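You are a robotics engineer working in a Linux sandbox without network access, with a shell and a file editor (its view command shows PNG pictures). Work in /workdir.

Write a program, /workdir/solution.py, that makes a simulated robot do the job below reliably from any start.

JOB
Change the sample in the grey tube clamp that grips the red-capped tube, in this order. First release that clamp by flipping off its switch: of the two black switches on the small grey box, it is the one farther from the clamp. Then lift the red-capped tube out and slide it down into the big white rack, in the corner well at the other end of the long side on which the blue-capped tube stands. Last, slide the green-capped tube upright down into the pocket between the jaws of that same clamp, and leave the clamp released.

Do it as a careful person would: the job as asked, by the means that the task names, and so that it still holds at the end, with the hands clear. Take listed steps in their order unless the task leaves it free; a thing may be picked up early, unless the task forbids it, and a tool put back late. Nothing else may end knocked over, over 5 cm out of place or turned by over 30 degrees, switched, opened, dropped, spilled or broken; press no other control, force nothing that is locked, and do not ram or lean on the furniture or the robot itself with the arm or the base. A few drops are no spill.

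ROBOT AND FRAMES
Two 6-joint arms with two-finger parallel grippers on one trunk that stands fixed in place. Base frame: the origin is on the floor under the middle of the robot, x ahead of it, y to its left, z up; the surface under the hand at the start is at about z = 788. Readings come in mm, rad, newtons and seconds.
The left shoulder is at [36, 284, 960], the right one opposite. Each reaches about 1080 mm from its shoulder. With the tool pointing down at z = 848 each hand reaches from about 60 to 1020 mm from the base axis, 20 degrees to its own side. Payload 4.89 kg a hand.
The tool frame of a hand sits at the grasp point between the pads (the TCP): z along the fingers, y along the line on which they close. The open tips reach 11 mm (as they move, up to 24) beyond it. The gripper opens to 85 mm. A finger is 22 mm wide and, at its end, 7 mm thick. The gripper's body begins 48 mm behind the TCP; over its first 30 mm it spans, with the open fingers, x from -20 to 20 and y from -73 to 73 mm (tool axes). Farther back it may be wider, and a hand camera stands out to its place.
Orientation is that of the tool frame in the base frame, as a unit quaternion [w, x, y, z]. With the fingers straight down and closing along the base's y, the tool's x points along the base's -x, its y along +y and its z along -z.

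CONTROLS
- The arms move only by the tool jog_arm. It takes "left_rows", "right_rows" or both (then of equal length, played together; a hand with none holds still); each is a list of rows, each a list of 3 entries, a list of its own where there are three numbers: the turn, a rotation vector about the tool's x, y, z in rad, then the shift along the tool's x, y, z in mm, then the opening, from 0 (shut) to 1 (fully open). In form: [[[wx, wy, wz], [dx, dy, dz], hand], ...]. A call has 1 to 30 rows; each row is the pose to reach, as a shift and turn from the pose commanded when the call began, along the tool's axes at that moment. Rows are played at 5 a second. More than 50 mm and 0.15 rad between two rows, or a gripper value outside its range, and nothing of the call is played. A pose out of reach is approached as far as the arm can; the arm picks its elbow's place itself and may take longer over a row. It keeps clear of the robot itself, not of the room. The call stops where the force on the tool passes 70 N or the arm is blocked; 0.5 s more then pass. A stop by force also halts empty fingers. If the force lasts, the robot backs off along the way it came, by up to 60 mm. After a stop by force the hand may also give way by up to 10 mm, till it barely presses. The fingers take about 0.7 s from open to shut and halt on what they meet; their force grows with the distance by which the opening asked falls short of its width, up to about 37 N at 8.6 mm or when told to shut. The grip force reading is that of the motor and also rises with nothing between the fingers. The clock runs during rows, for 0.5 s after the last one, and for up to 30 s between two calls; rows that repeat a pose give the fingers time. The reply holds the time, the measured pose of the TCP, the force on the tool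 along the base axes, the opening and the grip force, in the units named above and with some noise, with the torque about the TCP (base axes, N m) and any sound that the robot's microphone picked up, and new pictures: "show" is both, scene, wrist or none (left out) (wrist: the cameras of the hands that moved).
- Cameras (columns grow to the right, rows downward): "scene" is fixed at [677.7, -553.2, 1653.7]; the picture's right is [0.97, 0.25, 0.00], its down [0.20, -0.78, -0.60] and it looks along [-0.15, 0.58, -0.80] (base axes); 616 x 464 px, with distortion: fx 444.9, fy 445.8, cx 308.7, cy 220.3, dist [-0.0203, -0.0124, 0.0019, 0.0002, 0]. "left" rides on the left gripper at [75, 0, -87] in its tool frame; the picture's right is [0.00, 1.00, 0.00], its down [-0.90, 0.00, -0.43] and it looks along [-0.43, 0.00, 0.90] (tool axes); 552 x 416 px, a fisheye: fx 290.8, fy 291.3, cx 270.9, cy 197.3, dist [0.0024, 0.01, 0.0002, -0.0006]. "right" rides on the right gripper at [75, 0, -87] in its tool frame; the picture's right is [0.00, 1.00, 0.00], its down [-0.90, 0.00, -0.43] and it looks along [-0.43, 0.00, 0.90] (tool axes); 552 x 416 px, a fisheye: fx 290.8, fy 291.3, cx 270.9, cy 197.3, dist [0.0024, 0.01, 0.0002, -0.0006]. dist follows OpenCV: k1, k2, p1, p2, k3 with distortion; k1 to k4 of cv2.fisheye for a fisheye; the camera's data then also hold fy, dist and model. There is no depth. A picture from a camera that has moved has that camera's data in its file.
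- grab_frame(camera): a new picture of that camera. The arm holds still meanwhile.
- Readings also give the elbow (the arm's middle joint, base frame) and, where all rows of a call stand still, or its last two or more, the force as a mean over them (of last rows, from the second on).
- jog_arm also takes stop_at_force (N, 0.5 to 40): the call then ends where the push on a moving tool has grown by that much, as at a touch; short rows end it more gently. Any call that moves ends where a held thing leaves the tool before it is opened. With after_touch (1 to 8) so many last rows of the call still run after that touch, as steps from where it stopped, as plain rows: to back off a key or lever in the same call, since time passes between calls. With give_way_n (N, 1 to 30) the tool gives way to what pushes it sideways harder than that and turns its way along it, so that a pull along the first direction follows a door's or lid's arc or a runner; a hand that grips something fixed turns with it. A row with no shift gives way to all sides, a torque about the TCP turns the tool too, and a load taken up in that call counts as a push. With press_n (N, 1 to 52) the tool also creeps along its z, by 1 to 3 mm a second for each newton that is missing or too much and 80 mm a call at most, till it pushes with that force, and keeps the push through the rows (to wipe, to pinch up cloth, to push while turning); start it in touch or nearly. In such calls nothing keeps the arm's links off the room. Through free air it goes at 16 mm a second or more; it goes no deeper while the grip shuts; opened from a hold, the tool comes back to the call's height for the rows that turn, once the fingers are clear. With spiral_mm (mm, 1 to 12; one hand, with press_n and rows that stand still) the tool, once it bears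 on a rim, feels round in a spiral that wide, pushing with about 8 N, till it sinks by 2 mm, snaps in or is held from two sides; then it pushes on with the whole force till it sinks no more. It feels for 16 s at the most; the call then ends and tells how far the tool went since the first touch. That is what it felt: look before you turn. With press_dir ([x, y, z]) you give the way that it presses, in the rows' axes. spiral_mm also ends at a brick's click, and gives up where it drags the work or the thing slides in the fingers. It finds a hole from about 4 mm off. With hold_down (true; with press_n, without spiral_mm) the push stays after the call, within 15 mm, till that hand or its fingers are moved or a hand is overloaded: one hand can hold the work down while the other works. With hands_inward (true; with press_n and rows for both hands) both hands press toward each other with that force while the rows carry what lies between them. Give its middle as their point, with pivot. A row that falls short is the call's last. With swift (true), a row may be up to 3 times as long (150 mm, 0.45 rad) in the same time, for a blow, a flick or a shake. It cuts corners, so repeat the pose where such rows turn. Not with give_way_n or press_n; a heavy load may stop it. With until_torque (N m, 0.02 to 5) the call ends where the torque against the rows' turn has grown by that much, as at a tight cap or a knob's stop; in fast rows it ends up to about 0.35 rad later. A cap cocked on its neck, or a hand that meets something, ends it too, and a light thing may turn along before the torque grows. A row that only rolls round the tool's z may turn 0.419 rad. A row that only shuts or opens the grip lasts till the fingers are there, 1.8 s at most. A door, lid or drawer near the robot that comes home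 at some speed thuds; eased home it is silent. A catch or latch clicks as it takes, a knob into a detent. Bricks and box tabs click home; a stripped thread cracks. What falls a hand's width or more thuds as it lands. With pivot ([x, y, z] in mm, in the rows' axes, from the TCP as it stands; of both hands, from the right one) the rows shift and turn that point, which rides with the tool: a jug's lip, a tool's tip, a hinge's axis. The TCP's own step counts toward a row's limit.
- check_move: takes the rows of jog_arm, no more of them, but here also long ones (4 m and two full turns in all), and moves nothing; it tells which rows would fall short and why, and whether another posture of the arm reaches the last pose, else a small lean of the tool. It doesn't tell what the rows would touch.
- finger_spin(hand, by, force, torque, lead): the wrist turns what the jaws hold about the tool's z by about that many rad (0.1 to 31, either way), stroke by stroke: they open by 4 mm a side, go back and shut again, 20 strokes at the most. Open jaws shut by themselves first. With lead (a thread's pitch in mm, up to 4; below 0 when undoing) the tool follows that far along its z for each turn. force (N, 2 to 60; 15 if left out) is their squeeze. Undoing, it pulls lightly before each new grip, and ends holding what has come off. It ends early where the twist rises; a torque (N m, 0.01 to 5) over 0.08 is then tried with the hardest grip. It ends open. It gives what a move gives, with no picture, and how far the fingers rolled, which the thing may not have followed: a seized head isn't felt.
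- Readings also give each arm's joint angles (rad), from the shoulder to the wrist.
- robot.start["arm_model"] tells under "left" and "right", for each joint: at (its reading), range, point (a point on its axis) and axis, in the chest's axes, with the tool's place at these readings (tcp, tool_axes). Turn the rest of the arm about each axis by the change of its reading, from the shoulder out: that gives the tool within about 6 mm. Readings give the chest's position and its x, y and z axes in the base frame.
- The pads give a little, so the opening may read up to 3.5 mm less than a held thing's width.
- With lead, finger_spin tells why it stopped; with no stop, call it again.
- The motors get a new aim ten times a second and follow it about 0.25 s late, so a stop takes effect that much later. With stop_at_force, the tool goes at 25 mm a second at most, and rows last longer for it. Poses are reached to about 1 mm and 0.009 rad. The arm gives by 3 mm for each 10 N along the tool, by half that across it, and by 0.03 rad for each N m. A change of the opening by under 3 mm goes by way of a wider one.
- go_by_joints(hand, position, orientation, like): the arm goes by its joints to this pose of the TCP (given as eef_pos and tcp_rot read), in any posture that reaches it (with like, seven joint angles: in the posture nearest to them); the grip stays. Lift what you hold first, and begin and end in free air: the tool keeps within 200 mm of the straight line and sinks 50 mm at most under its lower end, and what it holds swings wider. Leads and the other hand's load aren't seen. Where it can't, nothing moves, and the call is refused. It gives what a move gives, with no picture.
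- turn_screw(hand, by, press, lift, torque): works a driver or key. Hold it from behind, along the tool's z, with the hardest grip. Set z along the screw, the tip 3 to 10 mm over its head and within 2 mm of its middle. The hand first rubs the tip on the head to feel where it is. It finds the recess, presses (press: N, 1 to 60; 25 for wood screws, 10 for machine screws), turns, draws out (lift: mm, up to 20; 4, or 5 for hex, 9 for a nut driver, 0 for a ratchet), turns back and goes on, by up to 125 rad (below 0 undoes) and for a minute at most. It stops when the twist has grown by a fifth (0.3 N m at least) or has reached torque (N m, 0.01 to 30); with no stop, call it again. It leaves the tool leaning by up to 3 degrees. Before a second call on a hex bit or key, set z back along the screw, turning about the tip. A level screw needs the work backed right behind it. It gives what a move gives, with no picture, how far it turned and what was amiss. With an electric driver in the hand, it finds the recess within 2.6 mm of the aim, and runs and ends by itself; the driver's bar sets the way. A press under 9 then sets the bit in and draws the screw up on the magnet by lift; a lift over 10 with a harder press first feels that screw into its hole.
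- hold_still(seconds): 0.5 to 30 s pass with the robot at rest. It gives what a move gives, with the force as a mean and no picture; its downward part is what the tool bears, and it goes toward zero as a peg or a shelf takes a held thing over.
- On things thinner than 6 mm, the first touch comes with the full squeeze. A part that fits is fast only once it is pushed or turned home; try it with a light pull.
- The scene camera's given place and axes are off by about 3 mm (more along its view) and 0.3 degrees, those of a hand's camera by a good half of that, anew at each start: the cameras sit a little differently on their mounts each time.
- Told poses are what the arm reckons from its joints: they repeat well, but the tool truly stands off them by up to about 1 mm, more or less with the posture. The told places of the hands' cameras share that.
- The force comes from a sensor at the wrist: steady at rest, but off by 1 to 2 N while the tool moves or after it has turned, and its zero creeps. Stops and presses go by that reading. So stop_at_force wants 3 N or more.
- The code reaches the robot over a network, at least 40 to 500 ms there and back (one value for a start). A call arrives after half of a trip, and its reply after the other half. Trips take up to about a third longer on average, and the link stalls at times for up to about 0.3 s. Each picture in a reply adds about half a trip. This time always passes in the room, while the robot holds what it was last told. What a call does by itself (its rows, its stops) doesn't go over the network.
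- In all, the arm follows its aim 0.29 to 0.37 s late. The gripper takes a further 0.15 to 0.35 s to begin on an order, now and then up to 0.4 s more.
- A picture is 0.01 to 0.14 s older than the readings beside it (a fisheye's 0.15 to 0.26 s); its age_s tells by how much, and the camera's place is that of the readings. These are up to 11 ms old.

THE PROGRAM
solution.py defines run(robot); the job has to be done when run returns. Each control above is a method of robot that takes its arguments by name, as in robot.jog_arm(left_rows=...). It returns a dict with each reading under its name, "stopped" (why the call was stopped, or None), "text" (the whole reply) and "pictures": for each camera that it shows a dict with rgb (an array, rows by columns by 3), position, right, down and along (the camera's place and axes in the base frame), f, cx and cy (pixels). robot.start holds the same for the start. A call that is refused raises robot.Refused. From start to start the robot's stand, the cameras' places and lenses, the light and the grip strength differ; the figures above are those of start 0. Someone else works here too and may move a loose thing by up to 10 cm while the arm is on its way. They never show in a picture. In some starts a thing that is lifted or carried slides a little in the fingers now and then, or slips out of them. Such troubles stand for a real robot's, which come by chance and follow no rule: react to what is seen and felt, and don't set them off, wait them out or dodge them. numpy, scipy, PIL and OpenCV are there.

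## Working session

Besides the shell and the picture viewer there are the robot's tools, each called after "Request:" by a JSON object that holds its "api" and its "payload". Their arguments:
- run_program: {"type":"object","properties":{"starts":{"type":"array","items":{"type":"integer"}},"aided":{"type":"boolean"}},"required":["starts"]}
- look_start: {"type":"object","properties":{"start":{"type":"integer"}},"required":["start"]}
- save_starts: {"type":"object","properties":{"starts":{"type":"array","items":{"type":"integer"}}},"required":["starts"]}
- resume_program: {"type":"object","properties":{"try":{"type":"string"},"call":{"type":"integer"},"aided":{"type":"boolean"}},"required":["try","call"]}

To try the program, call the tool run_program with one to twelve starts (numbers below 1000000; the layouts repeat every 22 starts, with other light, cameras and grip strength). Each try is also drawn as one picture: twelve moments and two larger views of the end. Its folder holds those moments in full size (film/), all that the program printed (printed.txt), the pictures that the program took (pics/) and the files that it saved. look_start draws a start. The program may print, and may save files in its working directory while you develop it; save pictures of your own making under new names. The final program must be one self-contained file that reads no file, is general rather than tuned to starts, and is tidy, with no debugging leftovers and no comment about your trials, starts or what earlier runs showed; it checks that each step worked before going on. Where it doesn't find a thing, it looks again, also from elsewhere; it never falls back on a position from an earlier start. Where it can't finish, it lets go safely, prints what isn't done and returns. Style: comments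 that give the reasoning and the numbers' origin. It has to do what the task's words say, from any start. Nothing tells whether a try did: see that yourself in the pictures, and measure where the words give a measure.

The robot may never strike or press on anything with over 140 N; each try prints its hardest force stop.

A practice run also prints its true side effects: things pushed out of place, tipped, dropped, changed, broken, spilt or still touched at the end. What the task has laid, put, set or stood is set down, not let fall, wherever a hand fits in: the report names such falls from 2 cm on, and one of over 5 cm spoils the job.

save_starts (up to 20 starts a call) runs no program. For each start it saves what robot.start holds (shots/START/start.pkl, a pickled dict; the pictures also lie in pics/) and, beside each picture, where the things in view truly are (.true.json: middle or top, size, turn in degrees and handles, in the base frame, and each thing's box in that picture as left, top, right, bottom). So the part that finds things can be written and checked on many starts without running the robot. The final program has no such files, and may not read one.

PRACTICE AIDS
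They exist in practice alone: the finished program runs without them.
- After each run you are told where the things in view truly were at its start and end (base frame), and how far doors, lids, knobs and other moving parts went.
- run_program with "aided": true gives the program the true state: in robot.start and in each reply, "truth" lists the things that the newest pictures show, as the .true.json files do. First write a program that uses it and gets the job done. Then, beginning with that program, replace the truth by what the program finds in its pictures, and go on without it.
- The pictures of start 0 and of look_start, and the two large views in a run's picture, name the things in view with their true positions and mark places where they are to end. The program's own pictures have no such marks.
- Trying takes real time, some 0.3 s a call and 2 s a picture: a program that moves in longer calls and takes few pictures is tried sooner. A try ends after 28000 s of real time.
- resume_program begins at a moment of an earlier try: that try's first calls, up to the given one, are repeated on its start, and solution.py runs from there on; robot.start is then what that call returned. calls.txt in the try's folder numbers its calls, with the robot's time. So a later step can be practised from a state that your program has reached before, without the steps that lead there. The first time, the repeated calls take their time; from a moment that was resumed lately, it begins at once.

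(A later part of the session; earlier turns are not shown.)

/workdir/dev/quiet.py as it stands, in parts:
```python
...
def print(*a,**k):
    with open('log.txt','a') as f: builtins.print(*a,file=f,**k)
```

View /workdir/runs/017_start664/film.png

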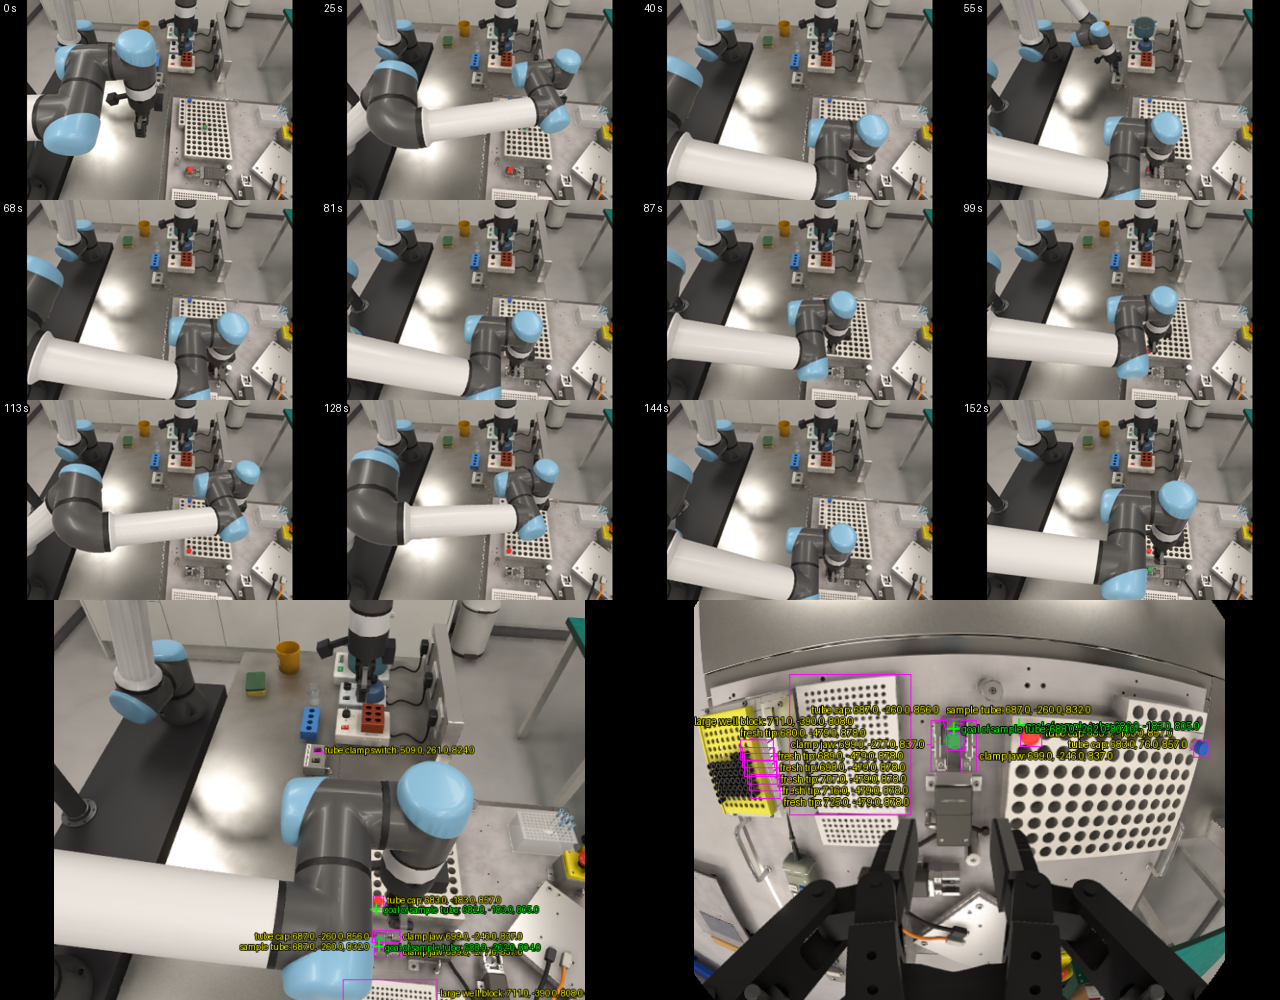

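Request:
{"api": "run_program", "payload": {"starts": [57,71,98,313,4242,7919,12345,54321,99991,271828,654321,999983]}}

```text
start 57: the program ran to its end; ended at 158 s after 78 calls; force stops 0; side effects: none; picture: runs/018_start57/film.png
truly, at the start (base frame, mm): tube clamp switch middle [511.0, 211.0, 824.0], turned to 24.0 degrees (shut 0.0, open 24.0); sample tube middle [687.0, -312.0, 837.0], turned -108.0 degrees; rack well A12 top [682.0, -233.0, 805.0], turned -90.0 degrees; sample tube middle [753.0, -115.0, 833.0], turned -90.0 degrees; tube clamp pocket top [688.0, -312.0, 804.0], turned -90.0 degrees; fresh tip middle [680.0, -529.0, 878.0], turned -90.0 degrees; fresh tip middle [689.0, -529.0, 878.0], turned -90.0 degrees; fresh tip middle [680.0, -538.0, 878.0], turned -90.0 degrees; fresh tip middle [698.0, -529.0, 878.0], turned -90.0 degrees; fresh tip middle [680.0, -547.0, 878.0], turned -90.0 degrees; fresh tip middle [707.0, -529.0, 878.0], turned -90.0 degrees; fresh tip middle [689.0, -547.0, 878.0], turned -90.0 degrees; yellow tip tray middle [694.0, -560.0, 893.0], turned -90.0 degrees; fresh tip middle [716.0, -529.0, 878.0], turned -90.0 degrees; fresh tip middle [689.0, -556.0, 878.0], turned -90.0 degrees; fresh tip middle [716.0, -538.0, 878.0], turned -90.0 degrees
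truly, at the end (base frame, mm): tube clamp switch middle [509.0, 211.0, 824.0], turned to -0.0 degrees (shut 0.0, open 24.0); sample tube middle [683.0, -232.0, 833.0], turned -108.0 degrees; rack well A12 top [683.0, -233.0, 805.0], turned -90.0 degrees; sample tube middle [687.0, -312.0, 832.0], turned -90.0 degrees; tube clamp pocket top [688.0, -312.0, 804.0], turned -90.0 degrees; tube cap middle [687.0, -312.0, 856.0], turned -90.0 degrees; tube cap middle [683.0, -232.0, 857.0], turned -108.0 degrees; clamp jaw middle [699.0, -327.0, 837.0], slid to -0.0 (shut 0.0, open 7.0); clamp jaw middle [699.0, -296.0, 837.0], slid to -0.0 (shut 0.0, open 7.0); fresh tip middle [689.0, -529.0, 878.0], turned -90.0 degrees; fresh tip middle [680.0, -529.0, 878.0], turned -90.0 degrees; fresh tip middle [698.0, -529.0, 878.0], turned -90.0 degrees; fresh tip middle [707.0, -529.0, 878.0], turned -90.0 degrees; fresh tip middle [716.0, -529.0, 878.0], turned -90.0 degrees; large well block middle [711.0, -440.0, 808.0], turned -90.0 degrees; fresh tip middle [725.0, -529.0, 878.0], turned -90.0 degrees
truly, parts that move: tube clamp switch turns from 0 (shut) to 24 (open) degrees: 24 at the start, -0 to 24 on the way, -0 at the end; clamp jaw slides from 0 (shut) to 7 (open) mm: 4.4 at the start, -0 to 4.6 on the way, -0 at the end; side clamp jaw slides from 0 (shut) to 7 (open) mm: -0 at the start, -0 to -0 on the way, -0 at the end; side clamp switch turns from 0 (shut) to 24 (open) degrees: -0 at the start, -0 to -0 on the way, -0 at the end; warmer switch turns from 0 (shut) to 24 (open) degrees: -0 at the start, -0 to -0 on the way, -0 at the end; warmer dial turns from 0 (shut) to 180 (open) degrees: -0 at the start, -0 to -0 on the way, -0 at the end

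start 71: the program ran to its end; ended at 147 s after 76 calls; force stops 0; side effects: none; picture: runs/018_start71/film.png
truly, at the start (base frame, mm): tube clamp switch middle [511.0, 211.0, 824.0], turned to 24.0 degrees (shut 0.0, open 24.0); sample tube middle [687.0, -312.0, 837.0], turned -108.0 degrees; rack well A12 top [682.0, -233.0, 805.0], turned -90.0 degrees; sample tube middle [753.0, -115.0, 833.0], turned -90.0 degrees; tube clamp pocket top [688.0, -312.0, 804.0], turned -90.0 degrees; side clamp switch middle [509.0, 169.0, 824.0], turned to -0.0 degrees (shut 0.0, open 24.0); warmer switch middle [582.0, 295.0, 837.0], turned to -0.0 degrees (shut 0.0, open 24.0); warmer dial middle [583.0, 349.0, 845.0], turned to -0.0 degrees (shut 0.0, open 180.0); tube cap middle [683.0, 26.0, 857.0], turned -90.0 degrees; block warmer middle [637.0, 323.0, 830.0], turned -90.0 degrees; sample tube middle [683.0, 26.0, 833.0], turned -90.0 degrees; tube cap middle [687.0, -312.0, 861.0], turned -108.0 degrees; blue tube rack middle [475.0, 340.0, 804.0], turned -90.0 degrees; narrow tube rack middle [650.0, -31.0, 820.0], turned -90.0 degrees; clamp jaw middle [699.0, -300.0, 837.0], slid to 4.4 (shut 0.0, open 7.0); clamp jaw middle [699.0, -323.0, 837.0], slid to 4.5 (shut 0.0, open 7.0)
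truly, at the end (base frame, mm): tube clamp switch middle [509.0, 211.0, 824.0], turned to -0.0 degrees (shut 0.0, open 24.0); sample tube middle [683.0, -232.0, 833.0], turned -107.0 degrees; rack well A12 top [682.0, -233.0, 805.0], turned -90.0 degrees; sample tube middle [687.0, -312.0, 832.0], turned -90.0 degrees; tube clamp pocket top [688.0, -312.0, 804.0], turned -90.0 degrees; tube cap middle [687.0, -312.0, 856.0], turned -90.0 degrees; tube cap middle [683.0, -232.0, 857.0], turned -107.0 degrees; clamp jaw middle [699.0, -327.0, 837.0], slid to -0.0 (shut 0.0, open 7.0); clamp jaw middle [699.0, -296.0, 837.0], slid to -0.0 (shut 0.0, open 7.0); fresh tip middle [689.0, -529.0, 878.0], turned -90.0 degrees; fresh tip middle [680.0, -529.0, 878.0], turned -90.0 degrees; fresh tip middle [698.0, -529.0, 878.0], turned -90.0 degrees; fresh tip middle [707.0, -529.0, 878.0], turned -90.0 degrees; fresh tip middle [716.0, -529.0, 878.0], turned -90.0 degrees; side clamp switch middle [509.0, 169.0, 824.0], turned to -0.0 degrees (shut 0.0, open 24.0); large well block middle [711.0, -440.0, 808.0], turned -90.0 degrees
truly, parts that move: tube clamp switch turns from 0 (shut) to 24 (open) degrees: 24 at the start, -0 to 24 on the way, -0 at the end; side clamp switch turns from 0 (shut) to 24 (open) degrees: -0 at the start, -0 to -0 on the way, -0 at the end; warmer switch turns from 0 (shut) to 24 (open) degrees: -0 at the start, -0 to -0 on the way, -0 at the end; warmer dial turns from 0 (shut) to 180 (open) degrees: -0 at the start, -0 to -0 on the way, -0 at the end; clamp jaw slides from 0 (shut) to 7 (open) mm: 4.4 at the start, -0 to 4.7 on the way, -0 at the end; side clamp jaw slides from 0 (shut) to 7 (open) mm: -0 at the start, -0 to -0 on the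 way, -0 at the end

start 98: the program ran to its end; ended at 181 s after 81 calls; force stops 0; side effects: none; picture: runs/018_start98/film.png
truly, at the start (base frame, mm): tube clamp switch middle [511.0, 261.0, 824.0], turned to 24.0 degrees (shut 0.0, open 24.0); sample tube middle [687.0, -262.0, 837.0], turned -108.0 degrees; rack well A12 top [682.0, -183.0, 805.0], turned -90.0 degrees; sample tube middle [753.0, -65.0, 833.0], turned -90.0 degrees; tube clamp pocket top [688.0, -262.0, 804.0], turned -90.0 degrees; tube cap middle [687.0, -262.0, 861.0], turned -108.0 degrees; fresh tip middle [680.0, -479.0, 878.0], turned -90.0 degrees; clamp jaw middle [699.0, -273.0, 837.0], slid to 4.4 (shut 0.0, open 7.0); fresh tip middle [689.0, -479.0, 878.0], turned -90.0 degrees; clamp jaw middle [699.0, -250.0, 837.0], slid to 4.4 (shut 0.0, open 7.0); fresh tip middle [698.0, -479.0, 878.0], turned -90.0 degrees; fresh tip middle [707.0, -479.0, 878.0], turned -90.0 degrees; fresh tip middle [716.0, -479.0, 878.0], turned -90.0 degrees; yellow tip tray middle [694.0, -511.0, 893.0], turned -90.0 degrees; fresh tip middle [725.0, -479.0, 878.0], turned -90.0 degrees; side clamp switch middle [509.0, 219.0, 824.0], turned to -0.0 degrees (shut 0.0, open 24.0)
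truly, at the end (base frame, mm): tube clamp switch middle [509.0, 261.0, 824.0], turned to -0.0 degrees (shut 0.0, open 24.0); sample tube middle [682.0, -183.0, 833.0], turned -108.0 degrees; rack well A12 top [682.0, -183.0, 805.0], turned -90.0 degrees; sample tube middle [687.0, -262.0, 832.0], turned -90.0 degrees; tube clamp pocket top [688.0, -262.0, 804.0], turned -90.0 degrees; tube cap middle [687.0, -262.0, 856.0], turned -90.0 degrees; tube cap middle [682.0, -183.0, 857.0], turned -108.0 degrees; clamp jaw middle [699.0, -277.0, 837.0], slid to -0.0 (shut 0.0, open 7.0); clamp jaw middle [699.0, -246.0, 837.0], slid to -0.0 (shut 0.0, open 7.0); fresh tip middle [689.0, -479.0, 878.0], turned -90.0 degrees; fresh tip middle [680.0, -479.0, 878.0], turned -90.0 degrees; fresh tip middle [698.0, -479.0, 878.0], turned -90.0 degrees; fresh tip middle [707.0, -479.0, 878.0], turned -90.0 degrees; fresh tip middle [716.0, -479.0, 878.0], turned -90.0 degrees; large well block middle [711.0, -390.0, 808.0], turned -90.0 degrees; fresh tip middle [725.0, -479.0, 878.0], turned -90.0 degrees
truly, parts that move: tube clamp switch turns from 0 (shut) to 24 (open) degrees: 24 at the start, -0 to 24 on the way, -0 at the end; clamp jaw slides from 0 (shut) to 7 (open) mm: 4.4 at the start, -0 to 4.7 on the way, -0 at the end; side clamp switch turns from 0 (shut) to 24 (open) degrees: -0 at the start, -0 to -0 on the way, -0 at the end; side clamp jaw slides from 0 (shut) to 7 (open) mm: -0 at the start, -0 to -0 on the way, -0 at the end; warmer switch turns from 0 (shut) to 24 (open) degrees: -0 at the start, -0 to -0 on the way, -0 at the end; warmer dial turns from 0 (shut) to 180 (open) degrees: -0 at the start, -0 to -0 on the way, -0 at the end

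start 313: the program ran to its end; ended at 152 s after 82 calls; force stops 0; side effects: none; picture: runs/018_start313/film.png
truly, at the start (base frame, mm): tube clamp switch middle [511.0, 211.0, 824.0], turned to 24.0 degrees (shut 0.0, open 24.0); sample tube middle [687.0, -311.0, 837.0], turned -108.0 degrees; rack well A12 top [682.0, -233.0, 805.0], turned -90.0 degrees; sample tube middle [753.0, -115.0, 833.0], turned -90.0 degrees; tube clamp pocket top [688.0, -312.0, 804.0], turned -90.0 degrees; warmer switch middle [582.0, 295.0, 837.0], turned to -0.0 degrees (shut 0.0, open 24.0); warmer dial middle [583.0, 349.0, 845.0], turned to -0.0 degrees (shut 0.0, open 180.0); side clamp switch middle [509.0, 169.0, 824.0], turned to -0.0 degrees (shut 0.0, open 24.0); block warmer middle [637.0, 324.0, 830.0], turned -90.0 degrees; block warmer plug middle [833.0, 300.0, 893.0], turned -90.0 degrees; tube cap middle [682.0, 26.0, 857.0], turned -90.0 degrees; mixer cup middle [653.0, 465.0, 884.0], slid to -0.0 (shut 0.0, open 4.0); blue tube rack middle [475.0, 340.0, 804.0], turned -90.0 degrees; sample tube middle [682.0, 26.0, 833.0], turned -90.0 degrees; mixer switch middle [578.0, 435.0, 831.0], turned to -0.0 degrees (shut 0.0, open 24.0); block warmer cord middle [784.0, 312.0, 808.0]
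truly, at the end (base frame, mm): tube clamp switch middle [509.0, 211.0, 824.0], turned to -0.0 degrees (shut 0.0, open 24.0); sample tube middle [683.0, -233.0, 833.0], turned -109.0 degrees; rack well A12 top [683.0, -233.0, 805.0], turned -90.0 degrees; sample tube middle [687.0, -311.0, 832.0], turned -90.0 degrees; tube clamp pocket top [688.0, -312.0, 804.0], turned -90.0 degrees; tube cap middle [687.0, -311.0, 856.0], turned -90.0 degrees; tube cap middle [683.0, -233.0, 857.0], turned -109.0 degrees; clamp jaw middle [699.0, -296.0, 837.0], slid to -0.0 (shut 0.0, open 7.0); clamp jaw middle [699.0, -327.0, 837.0], slid to -0.0 (shut 0.0, open 7.0); fresh tip middle [689.0, -529.0, 878.0], turned -90.0 degrees; fresh tip middle [680.0, -529.0, 878.0], turned -90.0 degrees; fresh tip middle [698.0, -529.0, 878.0], turned -90.0 degrees; fresh tip middle [707.0, -529.0, 878.0], turned -90.0 degrees; fresh tip middle [716.0, -529.0, 878.0], turned -90.0 degrees; large well block middle [711.0, -440.0, 808.0], turned -90.0 degrees; fresh tip middle [725.0, -529.0, 878.0], turned -90.0 degrees
truly, parts that move: tube clamp switch turns from 0 (shut) to 24 (open) degrees: 24 at the start, -0 to 24 on the way, -0 at the end; warmer switch turns from 0 (shut) to 24 (open) degrees: -0 at the start, -0 to -0 on the way, -0 at the end; warmer dial turns from 0 (shut) to 180 (open) degrees: -0 at the start, -0 to -0 on the way, -0 at the end; side clamp switch turns from 0 (shut) to 24 (open) degrees: -0 at the start, -0 to -0 on the way, -0 at the end; mixer cup slides from 0 (shut) to 4 (open) mm: -0 at the start, -0 to -0 on the way, -0 at the end; mixer switch turns from 0 (shut) to 24 (open) degrees: -0 at the start, -0 to -0 on the way, -0 at the end; clamp jaw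 slides from 0 (shut) to 7 (open) mm: 4.5 at the start, -0 to 4.7 on the way, -0 at the end; side clamp jaw slides from 0 (shut) to 7 (open) mm: -0 at the start, -0 to -0 on the way, -0 at the end

start 4242: the program ran to its end; ended at 174 s after 78 calls; force stops 0; side effects: none; picture: runs/018_start4242/film.png
truly, at the start (base frame, mm): tube clamp switch middle [511.0, 211.0, 824.0], turned to 24.0 degrees (shut 0.0, open 24.0); sample tube middle [687.0, -312.0, 837.0], turned -108.0 degrees; rack well A12 top [682.0, -233.0, 805.0], turned -90.0 degrees; sample tube middle [753.0, -115.0, 833.0], turned -90.0 degrees; tube clamp pocket top [688.0, -312.0, 804.0], turned -90.0 degrees; tube cap middle [687.0, -312.0, 861.0], turned -108.0 degrees; tube cap middle [683.0, 26.0, 857.0], turned -90.0 degrees; side clamp switch middle [509.0, 169.0, 824.0], turned to -0.0 degrees (shut 0.0, open 24.0); clamp jaw middle [699.0, -300.0, 837.0], slid to 4.4 (shut 0.0, open 7.0); clamp jaw middle [699.0, -323.0, 837.0], slid to 4.4 (shut 0.0, open 7.0); sample tube middle [683.0, 26.0, 833.0], turned -90.0 degrees; narrow tube rack middle [650.0, -31.0, 820.0], turned -90.0 degrees; warmer switch middle [582.0, 295.0, 837.0], turned to -0.0 degrees (shut 0.0, open 24.0); tube cap middle [753.0, -115.0, 857.0], turned -90.0 degrees; fresh tip middle [680.0, -529.0, 878.0], turned -90.0 degrees; warmer dial middle [583.0, 349.0, 845.0], turned to -0.0 degrees (shut 0.0, open 180.0)
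truly, at the end (base frame, mm): tube clamp switch middle [509.0, 211.0, 824.0], turned to -0.0 degrees (shut 0.0, open 24.0); sample tube middle [683.0, -233.0, 833.0], turned -108.0 degrees; rack well A12 top [682.0, -233.0, 805.0], turned -90.0 degrees; sample tube middle [688.0, -312.0, 832.0], turned -90.0 degrees; tube clamp pocket top [688.0, -312.0, 804.0], turned -90.0 degrees; tube cap middle [688.0, -312.0, 856.0], turned -90.0 degrees; tube cap middle [683.0, -233.0, 857.0], turned -108.0 degrees; clamp jaw middle [699.0, -296.0, 837.0], slid to 0.0 (shut 0.0, open 7.0); clamp jaw middle [699.0, -327.0, 837.0], slid to -0.0 (shut 0.0, open 7.0); fresh tip middle [689.0, -529.0, 878.0], turned -90.0 degrees; fresh tip middle [680.0, -529.0, 878.0], turned -90.0 degrees; fresh tip middle [698.0, -529.0, 878.0], turned -90.0 degrees; fresh tip middle [707.0, -529.0, 878.0], turned -90.0 degrees; fresh tip middle [716.0, -529.0, 878.0], turned -90.0 degrees; large well block middle [711.0, -440.0, 808.0], turned -90.0 degrees; fresh tip middle [725.0, -529.0, 878.0], turned -90.0 degrees
truly, parts that move: tube clamp switch turns from 0 (shut) to 24 (open) degrees: 24 at the start, -0 to 24 on the way, -0 at the end; side clamp switch turns from 0 (shut) to 24 (open) degrees: -0 at the start, -0 to -0 on the way, -0 at the end; clamp jaw slides from 0 (shut) to 7 (open) mm: 4.4 at the start, -0 to 4.7 on the way, -0 at the end; warmer switch turns from 0 (shut) to 24 (open) degrees: -0 at the start, -0 to -0 on the way, -0 at the end; warmer dial turns from 0 (shut) to 180 (open) degrees: -0 at the start, -0 to -0 on the way, -0 at the end; side clamp jaw slides from 0 (shut) to 7 (open) mm: -0 at the start, -0 to -0 on the way, -0 at the end

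start 7919: the program ran to its end; ended at 146 s after 76 calls; force stops 0; side effects: none; picture: runs/018_start7919/film.png
truly, at the start (base frame, mm): tube clamp switch middle [511.0, 211.0, 824.0], turned to 24.0 degrees (shut 0.0, open 24.0); sample tube middle [687.0, -312.0, 837.0], turned -108.0 degrees; rack well A12 top [682.0, -233.0, 805.0], turned -90.0 degrees; sample tube middle [753.0, -115.0, 833.0], turned -90.0 degrees; tube clamp pocket top [688.0, -312.0, 804.0], turned -90.0 degrees; tube cap middle [687.0, -312.0, 861.0], turned -108.0 degrees; fresh tip middle [680.0, -529.0, 878.0], turned -90.0 degrees; tube cap middle [683.0, 26.0, 857.0], turned -90.0 degrees; fresh tip middle [689.0, -529.0, 878.0], turned -90.0 degrees; fresh tip middle [698.0, -529.0, 878.0], turned -90.0 degrees; fresh tip middle [680.0, -538.0, 878.0], turned -90.0 degrees; side clamp switch middle [509.0, 169.0, 824.0], turned to -0.0 degrees (shut 0.0, open 24.0); fresh tip middle [689.0, -538.0, 878.0], turned -90.0 degrees; fresh tip middle [707.0, -529.0, 878.0], turned -90.0 degrees; fresh tip middle [698.0, -538.0, 878.0], turned -90.0 degrees; fresh tip middle [680.0, -547.0, 878.0], turned -90.0 degrees
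truly, at the end (base frame, mm): tube clamp switch middle [509.0, 211.0, 824.0], turned to -0.0 degrees (shut 0.0, open 24.0); sample tube middle [682.0, -233.0, 833.0], turned -108.0 degrees; rack well A12 top [682.0, -233.0, 805.0], turned -90.0 degrees; sample tube middle [687.0, -311.0, 832.0], turned -90.0 degrees; tube clamp pocket top [688.0, -312.0, 804.0], turned -90.0 degrees; tube cap middle [687.0, -311.0, 856.0], turned -90.0 degrees; tube cap middle [682.0, -233.0, 857.0], turned -108.0 degrees; clamp jaw middle [699.0, -296.0, 837.0], slid to -0.0 (shut 0.0, open 7.0); clamp jaw middle [699.0, -327.0, 837.0], slid to -0.0 (shut 0.0, open 7.0); fresh tip middle [689.0, -529.0, 878.0], turned -90.0 degrees; fresh tip middle [680.0, -529.0, 878.0], turned -90.0 degrees; fresh tip middle [698.0, -529.0, 878.0], turned -90.0 degrees; fresh tip middle [707.0, -529.0, 878.0], turned -90.0 degrees; fresh tip middle [716.0, -529.0, 878.0], turned -90.0 degrees; large well block middle [711.0, -440.0, 808.0], turned -90.0 degrees; fresh tip middle [725.0, -529.0, 878.0], turned -90.0 degrees
truly, parts that move: tube clamp switch turns from 0 (shut) to 24 (open) degrees: 24 at the start, -0 to 24 on the way, -0 at the end; side clamp switch turns from 0 (shut) to 24 (open) degrees: -0 at the start, -0 to -0 on the way, -0 at the end; clamp jaw slides from 0 (shut) to 7 (open) mm: 4.7 at the start, -0 to 4.7 on the way, -0 at the end; side clamp jaw slides from 0 (shut) to 7 (open) mm: -0 at the start, -0 to -0 on the way, -0 at the end; warmer switch turns from 0 (shut) to 24 (open) degrees: -0 at the start, -0 to -0 on the way, -0 at the end; warmer dial turns from 0 (shut) to 180 (open) degrees: -0 at the start, -0 to -0 on the way, -0 at the end

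start 12345: the program ran to its end; ended at 175 s after 78 calls; force stops 0; side effects: none; picture: runs/018_start12345/film.png
truly, at the start (base frame, mm): tube clamp switch middle [561.0, 211.0, 824.0], turned to 24.0 degrees (shut 0.0, open 24.0); sample tube middle [737.0, -312.0, 837.0], turned -108.0 degrees; rack well A12 top [732.0, -233.0, 805.0], turned -90.0 degrees; sample tube middle [803.0, -115.0, 833.0], turned -90.0 degrees; tube clamp pocket top [738.0, -312.0, 804.0], turned -90.0 degrees; fresh tip middle [730.0, -529.0, 878.0], turned -90.0 degrees; tube cap middle [737.0, -312.0, 861.0], turned -108.0 degrees; fresh tip middle [739.0, -529.0, 878.0], turned -90.0 degrees; fresh tip middle [730.0, -538.0, 878.0], turned -90.0 degrees; fresh tip middle [748.0, -529.0, 878.0], turned -90.0 degrees; fresh tip middle [757.0, -529.0, 878.0], turned -90.0 degrees; fresh tip middle [766.0, -529.0, 878.0], turned -90.0 degrees; yellow tip tray middle [744.0, -561.0, 893.0], turned -90.0 degrees; fresh tip middle [775.0, -529.0, 878.0], turned -90.0 degrees; fresh tip middle [739.0, -565.0, 878.0], turned -90.0 degrees; clamp jaw middle [749.0, -323.0, 837.0], slid to 4.5 (shut 0.0, open 7.0)
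truly, at the end (base frame, mm): tube clamp switch middle [559.0, 211.0, 824.0], turned to -0.0 degrees (shut 0.0, open 24.0); sample tube middle [733.0, -233.0, 833.0], turned -108.0 degrees; rack well A12 top [732.0, -233.0, 805.0], turned -90.0 degrees; sample tube middle [738.0, -312.0, 832.0], turned -90.0 degrees; tube clamp pocket top [738.0, -312.0, 804.0], turned -90.0 degrees; tube cap middle [738.0, -312.0, 856.0], turned -90.0 degrees; tube cap middle [733.0, -233.0, 857.0], turned -108.0 degrees; clamp jaw middle [749.0, -296.0, 837.0], slid to -0.0 (shut 0.0, open 7.0); clamp jaw middle [749.0, -327.0, 837.0], slid to -0.0 (shut 0.0, open 7.0); fresh tip middle [739.0, -529.0, 878.0], turned -90.0 degrees; fresh tip middle [730.0, -529.0, 878.0], turned -90.0 degrees; fresh tip middle [748.0, -529.0, 878.0], turned -90.0 degrees; fresh tip middle [757.0, -529.0, 878.0], turned -90.0 degrees; fresh tip middle [766.0, -529.0, 878.0], turned -90.0 degrees; large well block middle [761.0, -440.0, 808.0], turned -90.0 degrees; fresh tip middle [775.0, -529.0, 878.0], turned -90.0 degrees
truly, parts that move: tube clamp switch turns from 0 (shut) to 24 (open) degrees: 24 at the start, -0 to 24 on the way, -0 at the end; clamp jaw slides from 0 (shut) to 7 (open) mm: 4.5 at the start, -0 to 4.7 on the way, -0 at the end; side clamp jaw slides from 0 (shut) to 7 (open) mm: -0 at the start, -0 to -0 on the way, -0 at the end; side clamp switch turns from 0 (shut) to 24 (open) degrees: -0 at the start, -0 to -0 on the way, -0 at the end; warmer switch turns from 0 (shut) to 24 (open) degrees: -0 at the start, -0 to -0 on the way, -0 at the end; warmer dial turns from 0 (shut) to 180 (open) degrees: -0 at the start, -0 to -0 on the way, -0 at the end

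start 54321: the program ran to its end; ended at 163 s after 76 calls; force stops 0; side effects: none; picture: runs/018_start54321/film.png
truly, at the start (base frame, mm): tube clamp switch middle [561.0, 211.0, 824.0], turned to 24.0 degrees (shut 0.0, open 24.0); sample tube middle [737.0, -311.0, 837.0], turned -108.0 degrees; rack well A12 top [732.0, -233.0, 805.0], turned -90.0 degrees; sample tube middle [803.0, -115.0, 833.0], turned -90.0 degrees; tube clamp pocket top [738.0, -312.0, 804.0], turned -90.0 degrees; side clamp switch middle [559.0, 169.0, 824.0], turned to -0.0 degrees (shut 0.0, open 24.0); warmer switch middle [632.0, 295.0, 837.0], turned to -0.0 degrees (shut 0.0, open 24.0); tube cap middle [737.0, -311.0, 861.0], turned -108.0 degrees; warmer dial middle [633.0, 349.0, 845.0], turned to -0.0 degrees (shut 0.0, open 180.0); tube cap middle [732.0, 26.0, 857.0], turned -90.0 degrees; blue tube rack middle [525.0, 340.0, 804.0], turned -90.0 degrees; clamp jaw middle [749.0, -300.0, 837.0], slid to 4.4 (shut 0.0, open 7.0); clamp jaw middle [749.0, -323.0, 837.0], slid to 4.5 (shut 0.0, open 7.0); block warmer middle [687.0, 324.0, 830.0], turned -90.0 degrees; narrow tube rack middle [700.0, -31.0, 820.0], turned -90.0 degrees; fresh tip middle [730.0, -529.0, 878.0], turned -90.0 degrees
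truly, at the end (base frame, mm): tube clamp switch middle [559.0, 211.0, 824.0], turned to -0.0 degrees (shut 0.0, open 24.0); sample tube middle [732.0, -234.0, 833.0], turned -108.0 degrees; rack well A12 top [733.0, -233.0, 805.0], turned -90.0 degrees; sample tube middle [738.0, -312.0, 832.0], turned -90.0 degrees; tube clamp pocket top [738.0, -312.0, 804.0], turned -90.0 degrees; tube cap middle [738.0, -312.0, 856.0], turned -90.0 degrees; tube cap middle [732.0, -234.0, 857.0], turned -108.0 degrees; clamp jaw middle [749.0, -327.0, 837.0], slid to -0.0 (shut 0.0, open 7.0); clamp jaw middle [749.0, -296.0, 837.0], slid to -0.0 (shut 0.0, open 7.0); fresh tip middle [739.0, -529.0, 878.0], turned -90.0 degrees; fresh tip middle [730.0, -529.0, 878.0], turned -90.0 degrees; fresh tip middle [748.0, -529.0, 878.0], turned -90.0 degrees; fresh tip middle [757.0, -529.0, 878.0], turned -90.0 degrees; fresh tip middle [766.0, -529.0, 878.0], turned -90.0 degrees; large well block middle [761.0, -440.0, 808.0], turned -90.0 degrees; fresh tip middle [775.0, -529.0, 878.0], turned -90.0 degrees
truly, parts that move: tube clamp switch turns from 0 (shut) to 24 (open) degrees: 24 at the start, -0 to 24 on the way, -0 at the end; side clamp switch turns from 0 (shut) to 24 (open) degrees: -0 at the start, -0 to -0 on the way, -0 at the end; warmer switch turns from 0 (shut) to 24 (open) degrees: -0 at the start, -0 to -0 on the way, -0 at the end; warmer dial turns from 0 (shut) to 180 (open) degrees: -0 at the start, -0 to -0 on the way, -0 at the end; clamp jaw slides from 0 (shut) to 7 (open) mm: 4.4 at the start, -0 to 4.7 on the way, -0 at the end; side clamp jaw slides from 0 (shut) to 7 (open) mm: -0 at the start, -0 to -0 on the way, -0 at the end

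start 99991: the program ran to its end; ended at 153 s after 81 calls; force stops 0; side effects: none; picture: runs/018_start99991/film.png
truly, at the start (base frame, mm): tube clamp switch middle [511.0, 261.0, 824.0], turned to 24.0 degrees (shut 0.0, open 24.0); sample tube middle [687.0, -261.0, 837.0], turned -108.0 degrees; rack well A12 top [682.0, -183.0, 805.0], turned -90.0 degrees; sample tube middle [753.0, -65.0, 833.0], turned -90.0 degrees; tube clamp pocket top [688.0, -262.0, 804.0], turned -90.0 degrees; tube cap middle [687.0, -261.0, 861.0], turned -108.0 degrees; clamp jaw middle [699.0, -273.0, 837.0], slid to 4.5 (shut 0.0, open 7.0); clamp jaw middle [699.0, -251.0, 837.0], slid to 4.7 (shut 0.0, open 7.0); fresh tip middle [680.0, -479.0, 878.0], turned -90.0 degrees; fresh tip middle [689.0, -479.0, 878.0], turned -90.0 degrees; fresh tip middle [698.0, -479.0, 878.0], turned -90.0 degrees; fresh tip middle [680.0, -488.0, 878.0], turned -90.0 degrees; fresh tip middle [707.0, -479.0, 878.0], turned -90.0 degrees; fresh tip middle [689.0, -488.0, 878.0], turned -90.0 degrees; fresh tip middle [716.0, -479.0, 878.0], turned -90.0 degrees; fresh tip middle [698.0, -488.0, 878.0], turned -90.0 degrees
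truly, at the end (base frame, mm): tube clamp switch middle [509.0, 261.0, 824.0], turned to -0.0 degrees (shut 0.0, open 24.0); sample tube middle [683.0, -183.0, 833.0], turned -108.0 degrees; rack well A12 top [682.0, -183.0, 805.0], turned -90.0 degrees; sample tube middle [688.0, -262.0, 832.0], turned -90.0 degrees; tube clamp pocket top [688.0, -262.0, 804.0], turned -90.0 degrees; tube cap middle [688.0, -262.0, 856.0], turned -90.0 degrees; tube cap middle [683.0, -183.0, 857.0], turned -108.0 degrees; clamp jaw middle [699.0, -277.0, 837.0], slid to -0.0 (shut 0.0, open 7.0); clamp jaw middle [699.0, -246.0, 837.0], slid to -0.0 (shut 0.0, open 7.0); fresh tip middle [689.0, -479.0, 878.0], turned -90.0 degrees; fresh tip middle [680.0, -479.0, 878.0], turned -90.0 degrees; fresh tip middle [698.0, -479.0, 878.0], turned -90.0 degrees; fresh tip middle [707.0, -479.0, 878.0], turned -90.0 degrees; fresh tip middle [716.0, -479.0, 878.0], turned -90.0 degrees; large well block middle [711.0, -390.0, 808.0], turned -90.0 degrees; fresh tip middle [725.0, -479.0, 878.0], turned -90.0 degrees
truly, parts that move: tube clamp switch turns from 0 (shut) to 24 (open) degrees: 24 at the start, -0 to 24 on the way, -0 at the end; clamp jaw slides from 0 (shut) to 7 (open) mm: 4.5 at the start, -0 to 4.7 on the way, -0 at the end; side clamp jaw slides from 0 (shut) to 7 (open) mm: -0 at the start, -0 to -0 on the way, -0 at the end; side clamp switch turns from 0 (shut) to 24 (open) degrees: -0 at the start, -0 to -0 on the way, -0 at the end; warmer switch turns from 0 (shut) to 24 (open) degrees: -0 at the start, -0 to -0 on the way, -0 at the end; warmer dial turns from 0 (shut) to 180 (open) degrees: -0 at the start, -0 to -0 on the way, -0 at the end

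start 271828: the program ran to its end; ended at 173 s after 76 calls; force stops 0; side effects: none; picture: runs/018_start271828/film.png
truly, at the start (base frame, mm): tube clamp switch middle [511.0, 211.0, 824.0], turned to 24.0 degrees (shut 0.0, open 24.0); sample tube middle [687.0, -311.0, 837.0], turned -108.0 degrees; rack well A12 top [682.0, -233.0, 805.0], turned -90.0 degrees; sample tube middle [753.0, -115.0, 833.0], turned -90.0 degrees; tube clamp pocket top [688.0, -312.0, 804.0], turned -90.0 degrees; tube cap middle [687.0, -311.0, 861.0], turned -108.0 degrees; side clamp switch middle [509.0, 169.0, 824.0], turned to -0.0 degrees (shut 0.0, open 24.0); clamp jaw middle [699.0, -300.0, 837.0], slid to 4.5 (shut 0.0, open 7.0); clamp jaw middle [699.0, -323.0, 837.0], slid to 4.5 (shut 0.0, open 7.0); tube cap middle [682.0, 26.0, 857.0], turned -90.0 degrees; warmer switch middle [582.0, 295.0, 837.0], turned to -0.0 degrees (shut 0.0, open 24.0); sample tube middle [682.0, 26.0, 833.0], turned -90.0 degrees; warmer dial middle [583.0, 349.0, 845.0], turned to -0.0 degrees (shut 0.0, open 180.0); block warmer middle [637.0, 324.0, 830.0], turned -90.0 degrees; narrow tube rack middle [650.0, -31.0, 820.0], turned -90.0 degrees; fresh tip middle [680.0, -529.0, 878.0], turned -90.0 degrees
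truly, at the end (base frame, mm): tube clamp switch middle [509.0, 211.0, 824.0], turned to -0.0 degrees (shut 0.0, open 24.0); sample tube middle [683.0, -234.0, 833.0], turned -107.0 degrees; rack well A12 top [683.0, -233.0, 805.0], turned -90.0 degrees; sample tube middle [688.0, -311.0, 832.0], turned -90.0 degrees; tube clamp pocket top [688.0, -312.0, 804.0], turned -90.0 degrees; tube cap middle [688.0, -311.0, 856.0], turned -90.0 degrees; tube cap middle [683.0, -234.0, 857.0], turned -107.0 degrees; clamp jaw middle [699.0, -296.0, 837.0], slid to 0.0 (shut 0.0, open 7.0); clamp jaw middle [699.0, -327.0, 837.0], slid to -0.0 (shut 0.0, open 7.0); fresh tip middle [689.0, -529.0, 878.0], turned -90.0 degrees; fresh tip middle [680.0, -529.0, 878.0], turned -90.0 degrees; fresh tip middle [698.0, -529.0, 878.0], turned -90.0 degrees; fresh tip middle [707.0, -529.0, 878.0], turned -90.0 degrees; fresh tip middle [716.0, -529.0, 878.0], turned -90.0 degrees; large well block middle [711.0, -440.0, 808.0], turned -90.0 degrees; fresh tip middle [725.0, -529.0, 878.0], turned -90.0 degrees
truly, parts that move: tube clamp switch turns from 0 (shut) to 24 (open) degrees: 24 at the start, -0 to 24 on the way, -0 at the end; side clamp switch turns from 0 (shut) to 24 (open) degrees: -0 at the start, -0 to -0 on the way, -0 at the end; clamp jaw slides from 0 (shut) to 7 (open) mm: 4.5 at the start, -0 to 4.7 on the way, -0 at the end; warmer switch turns from 0 (shut) to 24 (open) degrees: -0 at the start, -0 to -0 on the way, -0 at the end; warmer dial turns from 0 (shut) to 180 (open) degrees: -0 at the start, -0 to -0 on the way, -0 at the end; side clamp jaw slides from 0 (shut) to 7 (open) mm: -0 at the start, -0 to -0 on the way, -0 at the end

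start 654321: the program ran to its end; ended at 160 s after 82 calls; force stops 0; side effects: none; picture: runs/018_start654321/film.png
truly, at the start (base frame, mm): tube clamp switch middle [511.0, 211.0, 824.0], turned to 24.0 degrees (shut 0.0, open 24.0); sample tube middle [687.0, -311.0, 837.0], turned -108.0 degrees; rack well A12 top [682.0, -233.0, 805.0], turned -90.0 degrees; sample tube middle [753.0, -115.0, 833.0], turned -90.0 degrees; tube clamp pocket top [688.0, -312.0, 804.0], turned -90.0 degrees; tube cap middle [687.0, -311.0, 861.0], turned -108.0 degrees; clamp jaw middle [699.0, -323.0, 837.0], slid to 4.4 (shut 0.0, open 7.0); side clamp switch middle [509.0, 169.0, 824.0], turned to -0.0 degrees (shut 0.0, open 24.0); clamp jaw middle [699.0, -300.0, 837.0], slid to 4.4 (shut 0.0, open 7.0); fresh tip middle [680.0, -529.0, 878.0], turned -90.0 degrees; fresh tip middle [689.0, -529.0, 878.0], turned -90.0 degrees; fresh tip middle [680.0, -538.0, 878.0], turned -90.0 degrees; warmer switch middle [582.0, 295.0, 837.0], turned to -0.0 degrees (shut 0.0, open 24.0); tube cap middle [682.0, 26.0, 857.0], turned -90.0 degrees; fresh tip middle [698.0, -529.0, 878.0], turned -90.0 degrees; fresh tip middle [689.0, -538.0, 878.0], turned -90.0 degrees
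truly, at the end (base frame, mm): tube clamp switch middle [509.0, 211.0, 824.0], turned to -0.0 degrees (shut 0.0, open 24.0); sample tube middle [683.0, -233.0, 833.0], turned -108.0 degrees; rack well A12 top [683.0, -233.0, 805.0], turned -90.0 degrees; sample tube middle [688.0, -311.0, 832.0], turned -90.0 degrees; tube clamp pocket top [688.0, -312.0, 804.0], turned -90.0 degrees; tube cap middle [688.0, -311.0, 856.0], turned -90.0 degrees; tube cap middle [683.0, -233.0, 857.0], turned -108.0 degrees; clamp jaw middle [699.0, -327.0, 837.0], slid to -0.0 (shut 0.0, open 7.0); clamp jaw middle [699.0, -296.0, 837.0], slid to -0.0 (shut 0.0, open 7.0); fresh tip middle [689.0, -529.0, 878.0], turned -90.0 degrees; fresh tip middle [680.0, -529.0, 878.0], turned -90.0 degrees; fresh tip middle [698.0, -529.0, 878.0], turned -90.0 degrees; fresh tip middle [707.0, -529.0, 878.0], turned -90.0 degrees; fresh tip middle [716.0, -529.0, 878.0], turned -90.0 degrees; large well block middle [711.0, -440.0, 808.0], turned -90.0 degrees; fresh tip middle [725.0, -529.0, 878.0], turned -90.0 degrees
truly, parts that move: tube clamp switch turns from 0 (shut) to 24 (open) degrees: 24 at the start, -0 to 24 on the way, -0 at the end; clamp jaw slides from 0 (shut) to 7 (open) mm: 4.4 at the start, -0 to 4.7 on the way, -0 at the end; side clamp switch turns from 0 (shut) to 24 (open) degrees: -0 at the start, -0 to -0 on the way, -0 at the end; warmer switch turns from 0 (shut) to 24 (open) degrees: -0 at the start, -0 to -0 on the way, -0 at the end; side clamp jaw slides from 0 (shut) to 7 (open) mm: -0 at the start, -0 to -0 on the way, -0 at the end; warmer dial turns from 0 (shut) to 180 (open) degrees: -0 at the start, -0 to -0 on the way, -0 at the end

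start 999983: the program ran to its end; ended at 153 s after 77 calls; force stops 0; side effects: none; picture: runs/018_start999983/film.png
truly, at the start (base frame, mm): tube clamp switch middle [511.0, 211.0, 824.0], turned to 24.0 degrees (shut 0.0, open 24.0); sample tube middle [687.0, -311.0, 837.0], turned -108.0 degrees; rack well A12 top [682.0, -233.0, 805.0], turned -90.0 degrees; sample tube middle [753.0, -115.0, 833.0], turned -90.0 degrees; tube clamp pocket top [688.0, -312.0, 804.0], turned -90.0 degrees; fresh tip middle [680.0, -529.0, 878.0], turned -90.0 degrees; fresh tip middle [689.0, -529.0, 878.0], turned -90.0 degrees; fresh tip middle [680.0, -538.0, 878.0], turned -90.0 degrees; fresh tip middle [698.0, -529.0, 878.0], turned -90.0 degrees; fresh tip middle [689.0, -538.0, 878.0], turned -90.0 degrees; fresh tip middle [680.0, -547.0, 878.0], turned -90.0 degrees; fresh tip middle [698.0, -538.0, 878.0], turned -90.0 degrees; fresh tip middle [707.0, -529.0, 878.0], turned -90.0 degrees; fresh tip middle [689.0, -547.0, 878.0], turned -90.0 degrees; yellow tip tray middle [694.0, -560.0, 893.0], turned -90.0 degrees; fresh tip middle [707.0, -538.0, 878.0], turned -90.0 degrees
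truly, at the end (base frame, mm): tube clamp switch middle [509.0, 211.0, 824.0], turned to -0.0 degrees (shut 0.0, open 24.0); sample tube middle [683.0, -233.0, 833.0], turned -108.0 degrees; rack well A12 top [683.0, -233.0, 805.0], turned -90.0 degrees; sample tube middle [688.0, -311.0, 832.0], turned -90.0 degrees; tube clamp pocket top [688.0, -312.0, 804.0], turned -90.0 degrees; tube cap middle [688.0, -311.0, 856.0], turned -90.0 degrees; tube cap middle [683.0, -233.0, 857.0], turned -108.0 degrees; clamp jaw middle [699.0, -296.0, 837.0], slid to -0.0 (shut 0.0, open 7.0); clamp jaw middle [699.0, -327.0, 837.0], slid to -0.0 (shut 0.0, open 7.0); fresh tip middle [689.0, -529.0, 878.0], turned -90.0 degrees; fresh tip middle [680.0, -529.0, 878.0], turned -90.0 degrees; fresh tip middle [698.0, -529.0, 878.0], turned -90.0 degrees; fresh tip middle [707.0, -529.0, 878.0], turned -90.0 degrees; fresh tip middle [716.0, -529.0, 878.0], turned -90.0 degrees; large well block middle [711.0, -440.0, 808.0], turned -90.0 degrees; fresh tip middle [725.0, -529.0, 878.0], turned -90.0 degrees
truly, parts that move: tube clamp switch turns from 0 (shut) to 24 (open) degrees: 24 at the start, -0 to 24 on the way, -0 at the end; clamp jaw slides from 0 (shut) to 7 (open) mm: 4.5 at the start, -0 to 4.7 on the way, -0 at the end; side clamp jaw slides from 0 (shut) to 7 (open) mm: -0 at the start, -0 to -0 on the way, -0 at the end; side clamp switch turns from 0 (shut) to 24 (open) degrees: -0 at the start, -0 to -0 on the way, -0 at the end; warmer switch turns from 0 (shut) to 24 (open) degrees: -0 at the start, -0 to -0 on the way, -0 at the end; warmer dial turns from 0 (shut) to 180 (open) degrees: -0 at the start, -0 to -0 on the way, -0 at the end
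```

```bash
cd /workdir; cat runs/018_start*/printed.txt | wc -c; cmp solution.py runs/018_start57/solution.py && cmp solution.py runs/017_start44/solution.py && echo same file
python3 - <<'EOF'
import glob
# An insertion at the first touch takes 8 or 9 moves between two pictures, plus up to 2 re-aims; a rim touch adds at least 2.
for d in sorted(glob.glob('/workdir/runs/01[78]_start*')):
    runs=[];cur=[];t0=0
    for l in open(d+'/calls.txt'):
        p=l.split()
        if len(p)<4 or not p[0].isdigit(): continue
        t=float(p[1])
        if p[3]=='jog_arm': cur.append(round(t-t0,1))
        else: runs.append(cur);cur=[]
        t0=t
    print(d.split('/')[-1],[r for r in runs if len(r)>=8])
EOF
```

```text
0
same file
017_start1105 [[1.9, 2.2, 3.1, 3.7, 1.5, 2.0, 2.4, 2.9], [1.7, 2.9, 1.3, 2.9, 2.2, 1.5, 1.8, 2.3, 2.1]]
017_start220010 [[1.5, 1.8, 2.9, 3.4, 1.9, 1.6, 2.1, 2.6], [1.2, 2.6, 2.7, 2.2, 1.2, 1.7, 2.0, 1.9]]
017_start22008 [[1.6, 2.0, 3.0, 3.6, 1.4, 2.3, 2.2, 2.8], [1.5, 2.8, 3.1, 2.1, 1.4, 1.9, 2.2, 2.0]]
017_start223 [[1.6, 1.9, 2.8, 3.5, 1.3, 1.8, 2.1, 2.8], [1.3, 2.7, 2.9, 2.1, 1.4, 1.9, 2.2, 1.9]]
017_start44 [[1.7, 1.9, 1.2, 1.1, 1.1, 2.8, 3.7, 1.3, 1.7, 2.2, 2.7], [1.3, 2.7, 1.1, 1.2, 2.7, 1.9, 1.4, 1.6, 2.1, 1.9]]
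017_start4406 [[2.1, 2.3, 3.4, 3.9, 1.8, 2.0, 2.5, 3.1], [1.8, 3.1, 1.5, 1.5, 1.5, 3.0, 2.4, 1.7, 2.1, 2.6, 2.4]]
017_start45 [[1.7, 2.0, 1.3, 1.2, 1.2, 2.8, 3.4, 1.4, 1.9, 2.2, 2.8], [1.4, 2.8, 3.0, 2.1, 1.4, 1.8, 2.2, 2.1]]
017_start46 [[1.5, 1.9, 2.9, 3.4, 1.3, 1.7, 2.1, 2.7], [1.2, 2.7, 2.6, 1.3, 1.1, 2.7, 1.9, 1.3, 1.5, 2.1, 1.9]]
017_start66009 [[1.5, 2.0, 2.9, 3.6, 1.4, 1.7, 2.2, 2.8], [1.4, 2.8, 1.1, 1.2, 1.1, 2.8, 2.0, 1.4, 1.7, 2.2, 1.9]]
017_start664 [[1.6, 1.9, 1.2, 2.8, 3.5, 1.3, 1.8, 2.2, 2.7], [1.4, 2.7, 3.0, 2.2, 1.3, 1.8, 2.1, 2.0]]
017_start880011 [[1.7, 2.0, 1.2, 1.3, 2.8, 3.4, 1.5, 1.8, 2.2, 2.8], [1.4, 2.8, 1.3, 2.8, 2.1, 1.4, 1.6, 2.3, 2.0]]
017_start8807 [[1.5, 1.9, 2.9, 3.5, 1.3, 1.7, 2.0, 2.7], [1.3, 2.6, 1.1, 1.1, 1.1, 2.5, 2.0, 1.3, 1.7, 2.1, 1.9]]
018_start12345 [[2.0, 2.2, 1.3, 1.4, 3.0, 3.8, 2.3, 2.0, 2.4, 3.0], [1.6, 2.8, 3.2, 2.4, 1.6, 2.0, 2.4, 2.3]]
018_start271828 [[2.0, 2.2, 3.2, 3.8, 1.7, 2.0, 2.4, 3.0], [1.8, 3.0, 3.3, 2.4, 1.6, 2.0, 2.4, 2.2]]
018_start313 [[1.6, 1.9, 1.1, 1.1, 1.1, 2.7, 3.5, 1.3, 1.6, 2.2, 2.7], [1.2, 2.7, 2.9, 2.2, 1.3, 1.6, 2.1, 1.9]]
018_start4242 [[2.0, 2.2, 3.3, 3.7, 1.7, 2.2, 2.5, 3.0], [1.8, 3.0, 1.4, 3.1, 2.3, 1.7, 2.4, 2.5, 2.2]]
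018_start54321 [[1.7, 2.1, 3.1, 3.7, 1.5, 1.8, 2.3, 2.8], [1.5, 2.6, 3.1, 2.3, 1.5, 1.9, 2.2, 2.1]]
018_start57 [[1.7, 2.0, 3.1, 3.7, 1.4, 2.2, 2.2, 2.9], [1.4, 2.8, 3.0, 2.1, 1.4, 1.8, 2.3, 2.0]]
018_start654321 [[1.6, 2.0, 3.0, 3.5, 1.4, 1.8, 2.2, 2.8], [1.4, 2.8, 3.0, 2.2, 1.4, 2.0, 2.2, 2.2]]
018_start71 [[1.5, 2.0, 2.9, 3.5, 1.3, 2.0, 2.1, 2.8], [1.3, 2.7, 3.0, 2.1, 1.4, 1.7, 2.2, 2.0]]
018_start7919 [[1.5, 1.9, 2.8, 3.5, 1.7, 1.9, 2.1, 2.7], [1.2, 2.7, 2.9, 2.2, 1.3, 1.7, 2.1, 1.9]]
018_start98 [[2.1, 2.2, 1.4, 1.4, 1.3, 3.0, 3.9, 1.6, 1.9, 2.3, 3.0], [1.8, 2.9, 3.2, 2.3, 1.5, 2.0, 2.3, 2.2]]
018_start99991 [[1.5, 2.0, 1.2, 1.2, 1.1, 2.8, 3.6, 1.6, 1.7, 2.2, 2.8], [1.3, 2.6, 3.0, 2.1, 1.3, 1.8, 2.2, 2.0]]
018_start999983 [[1.6, 2.0, 3.0, 3.5, 1.3, 2.0, 2.2, 2.7], [1.4, 2.5, 3.0, 2.1, 1.3, 1.8, 2.1, 2.0]]
```

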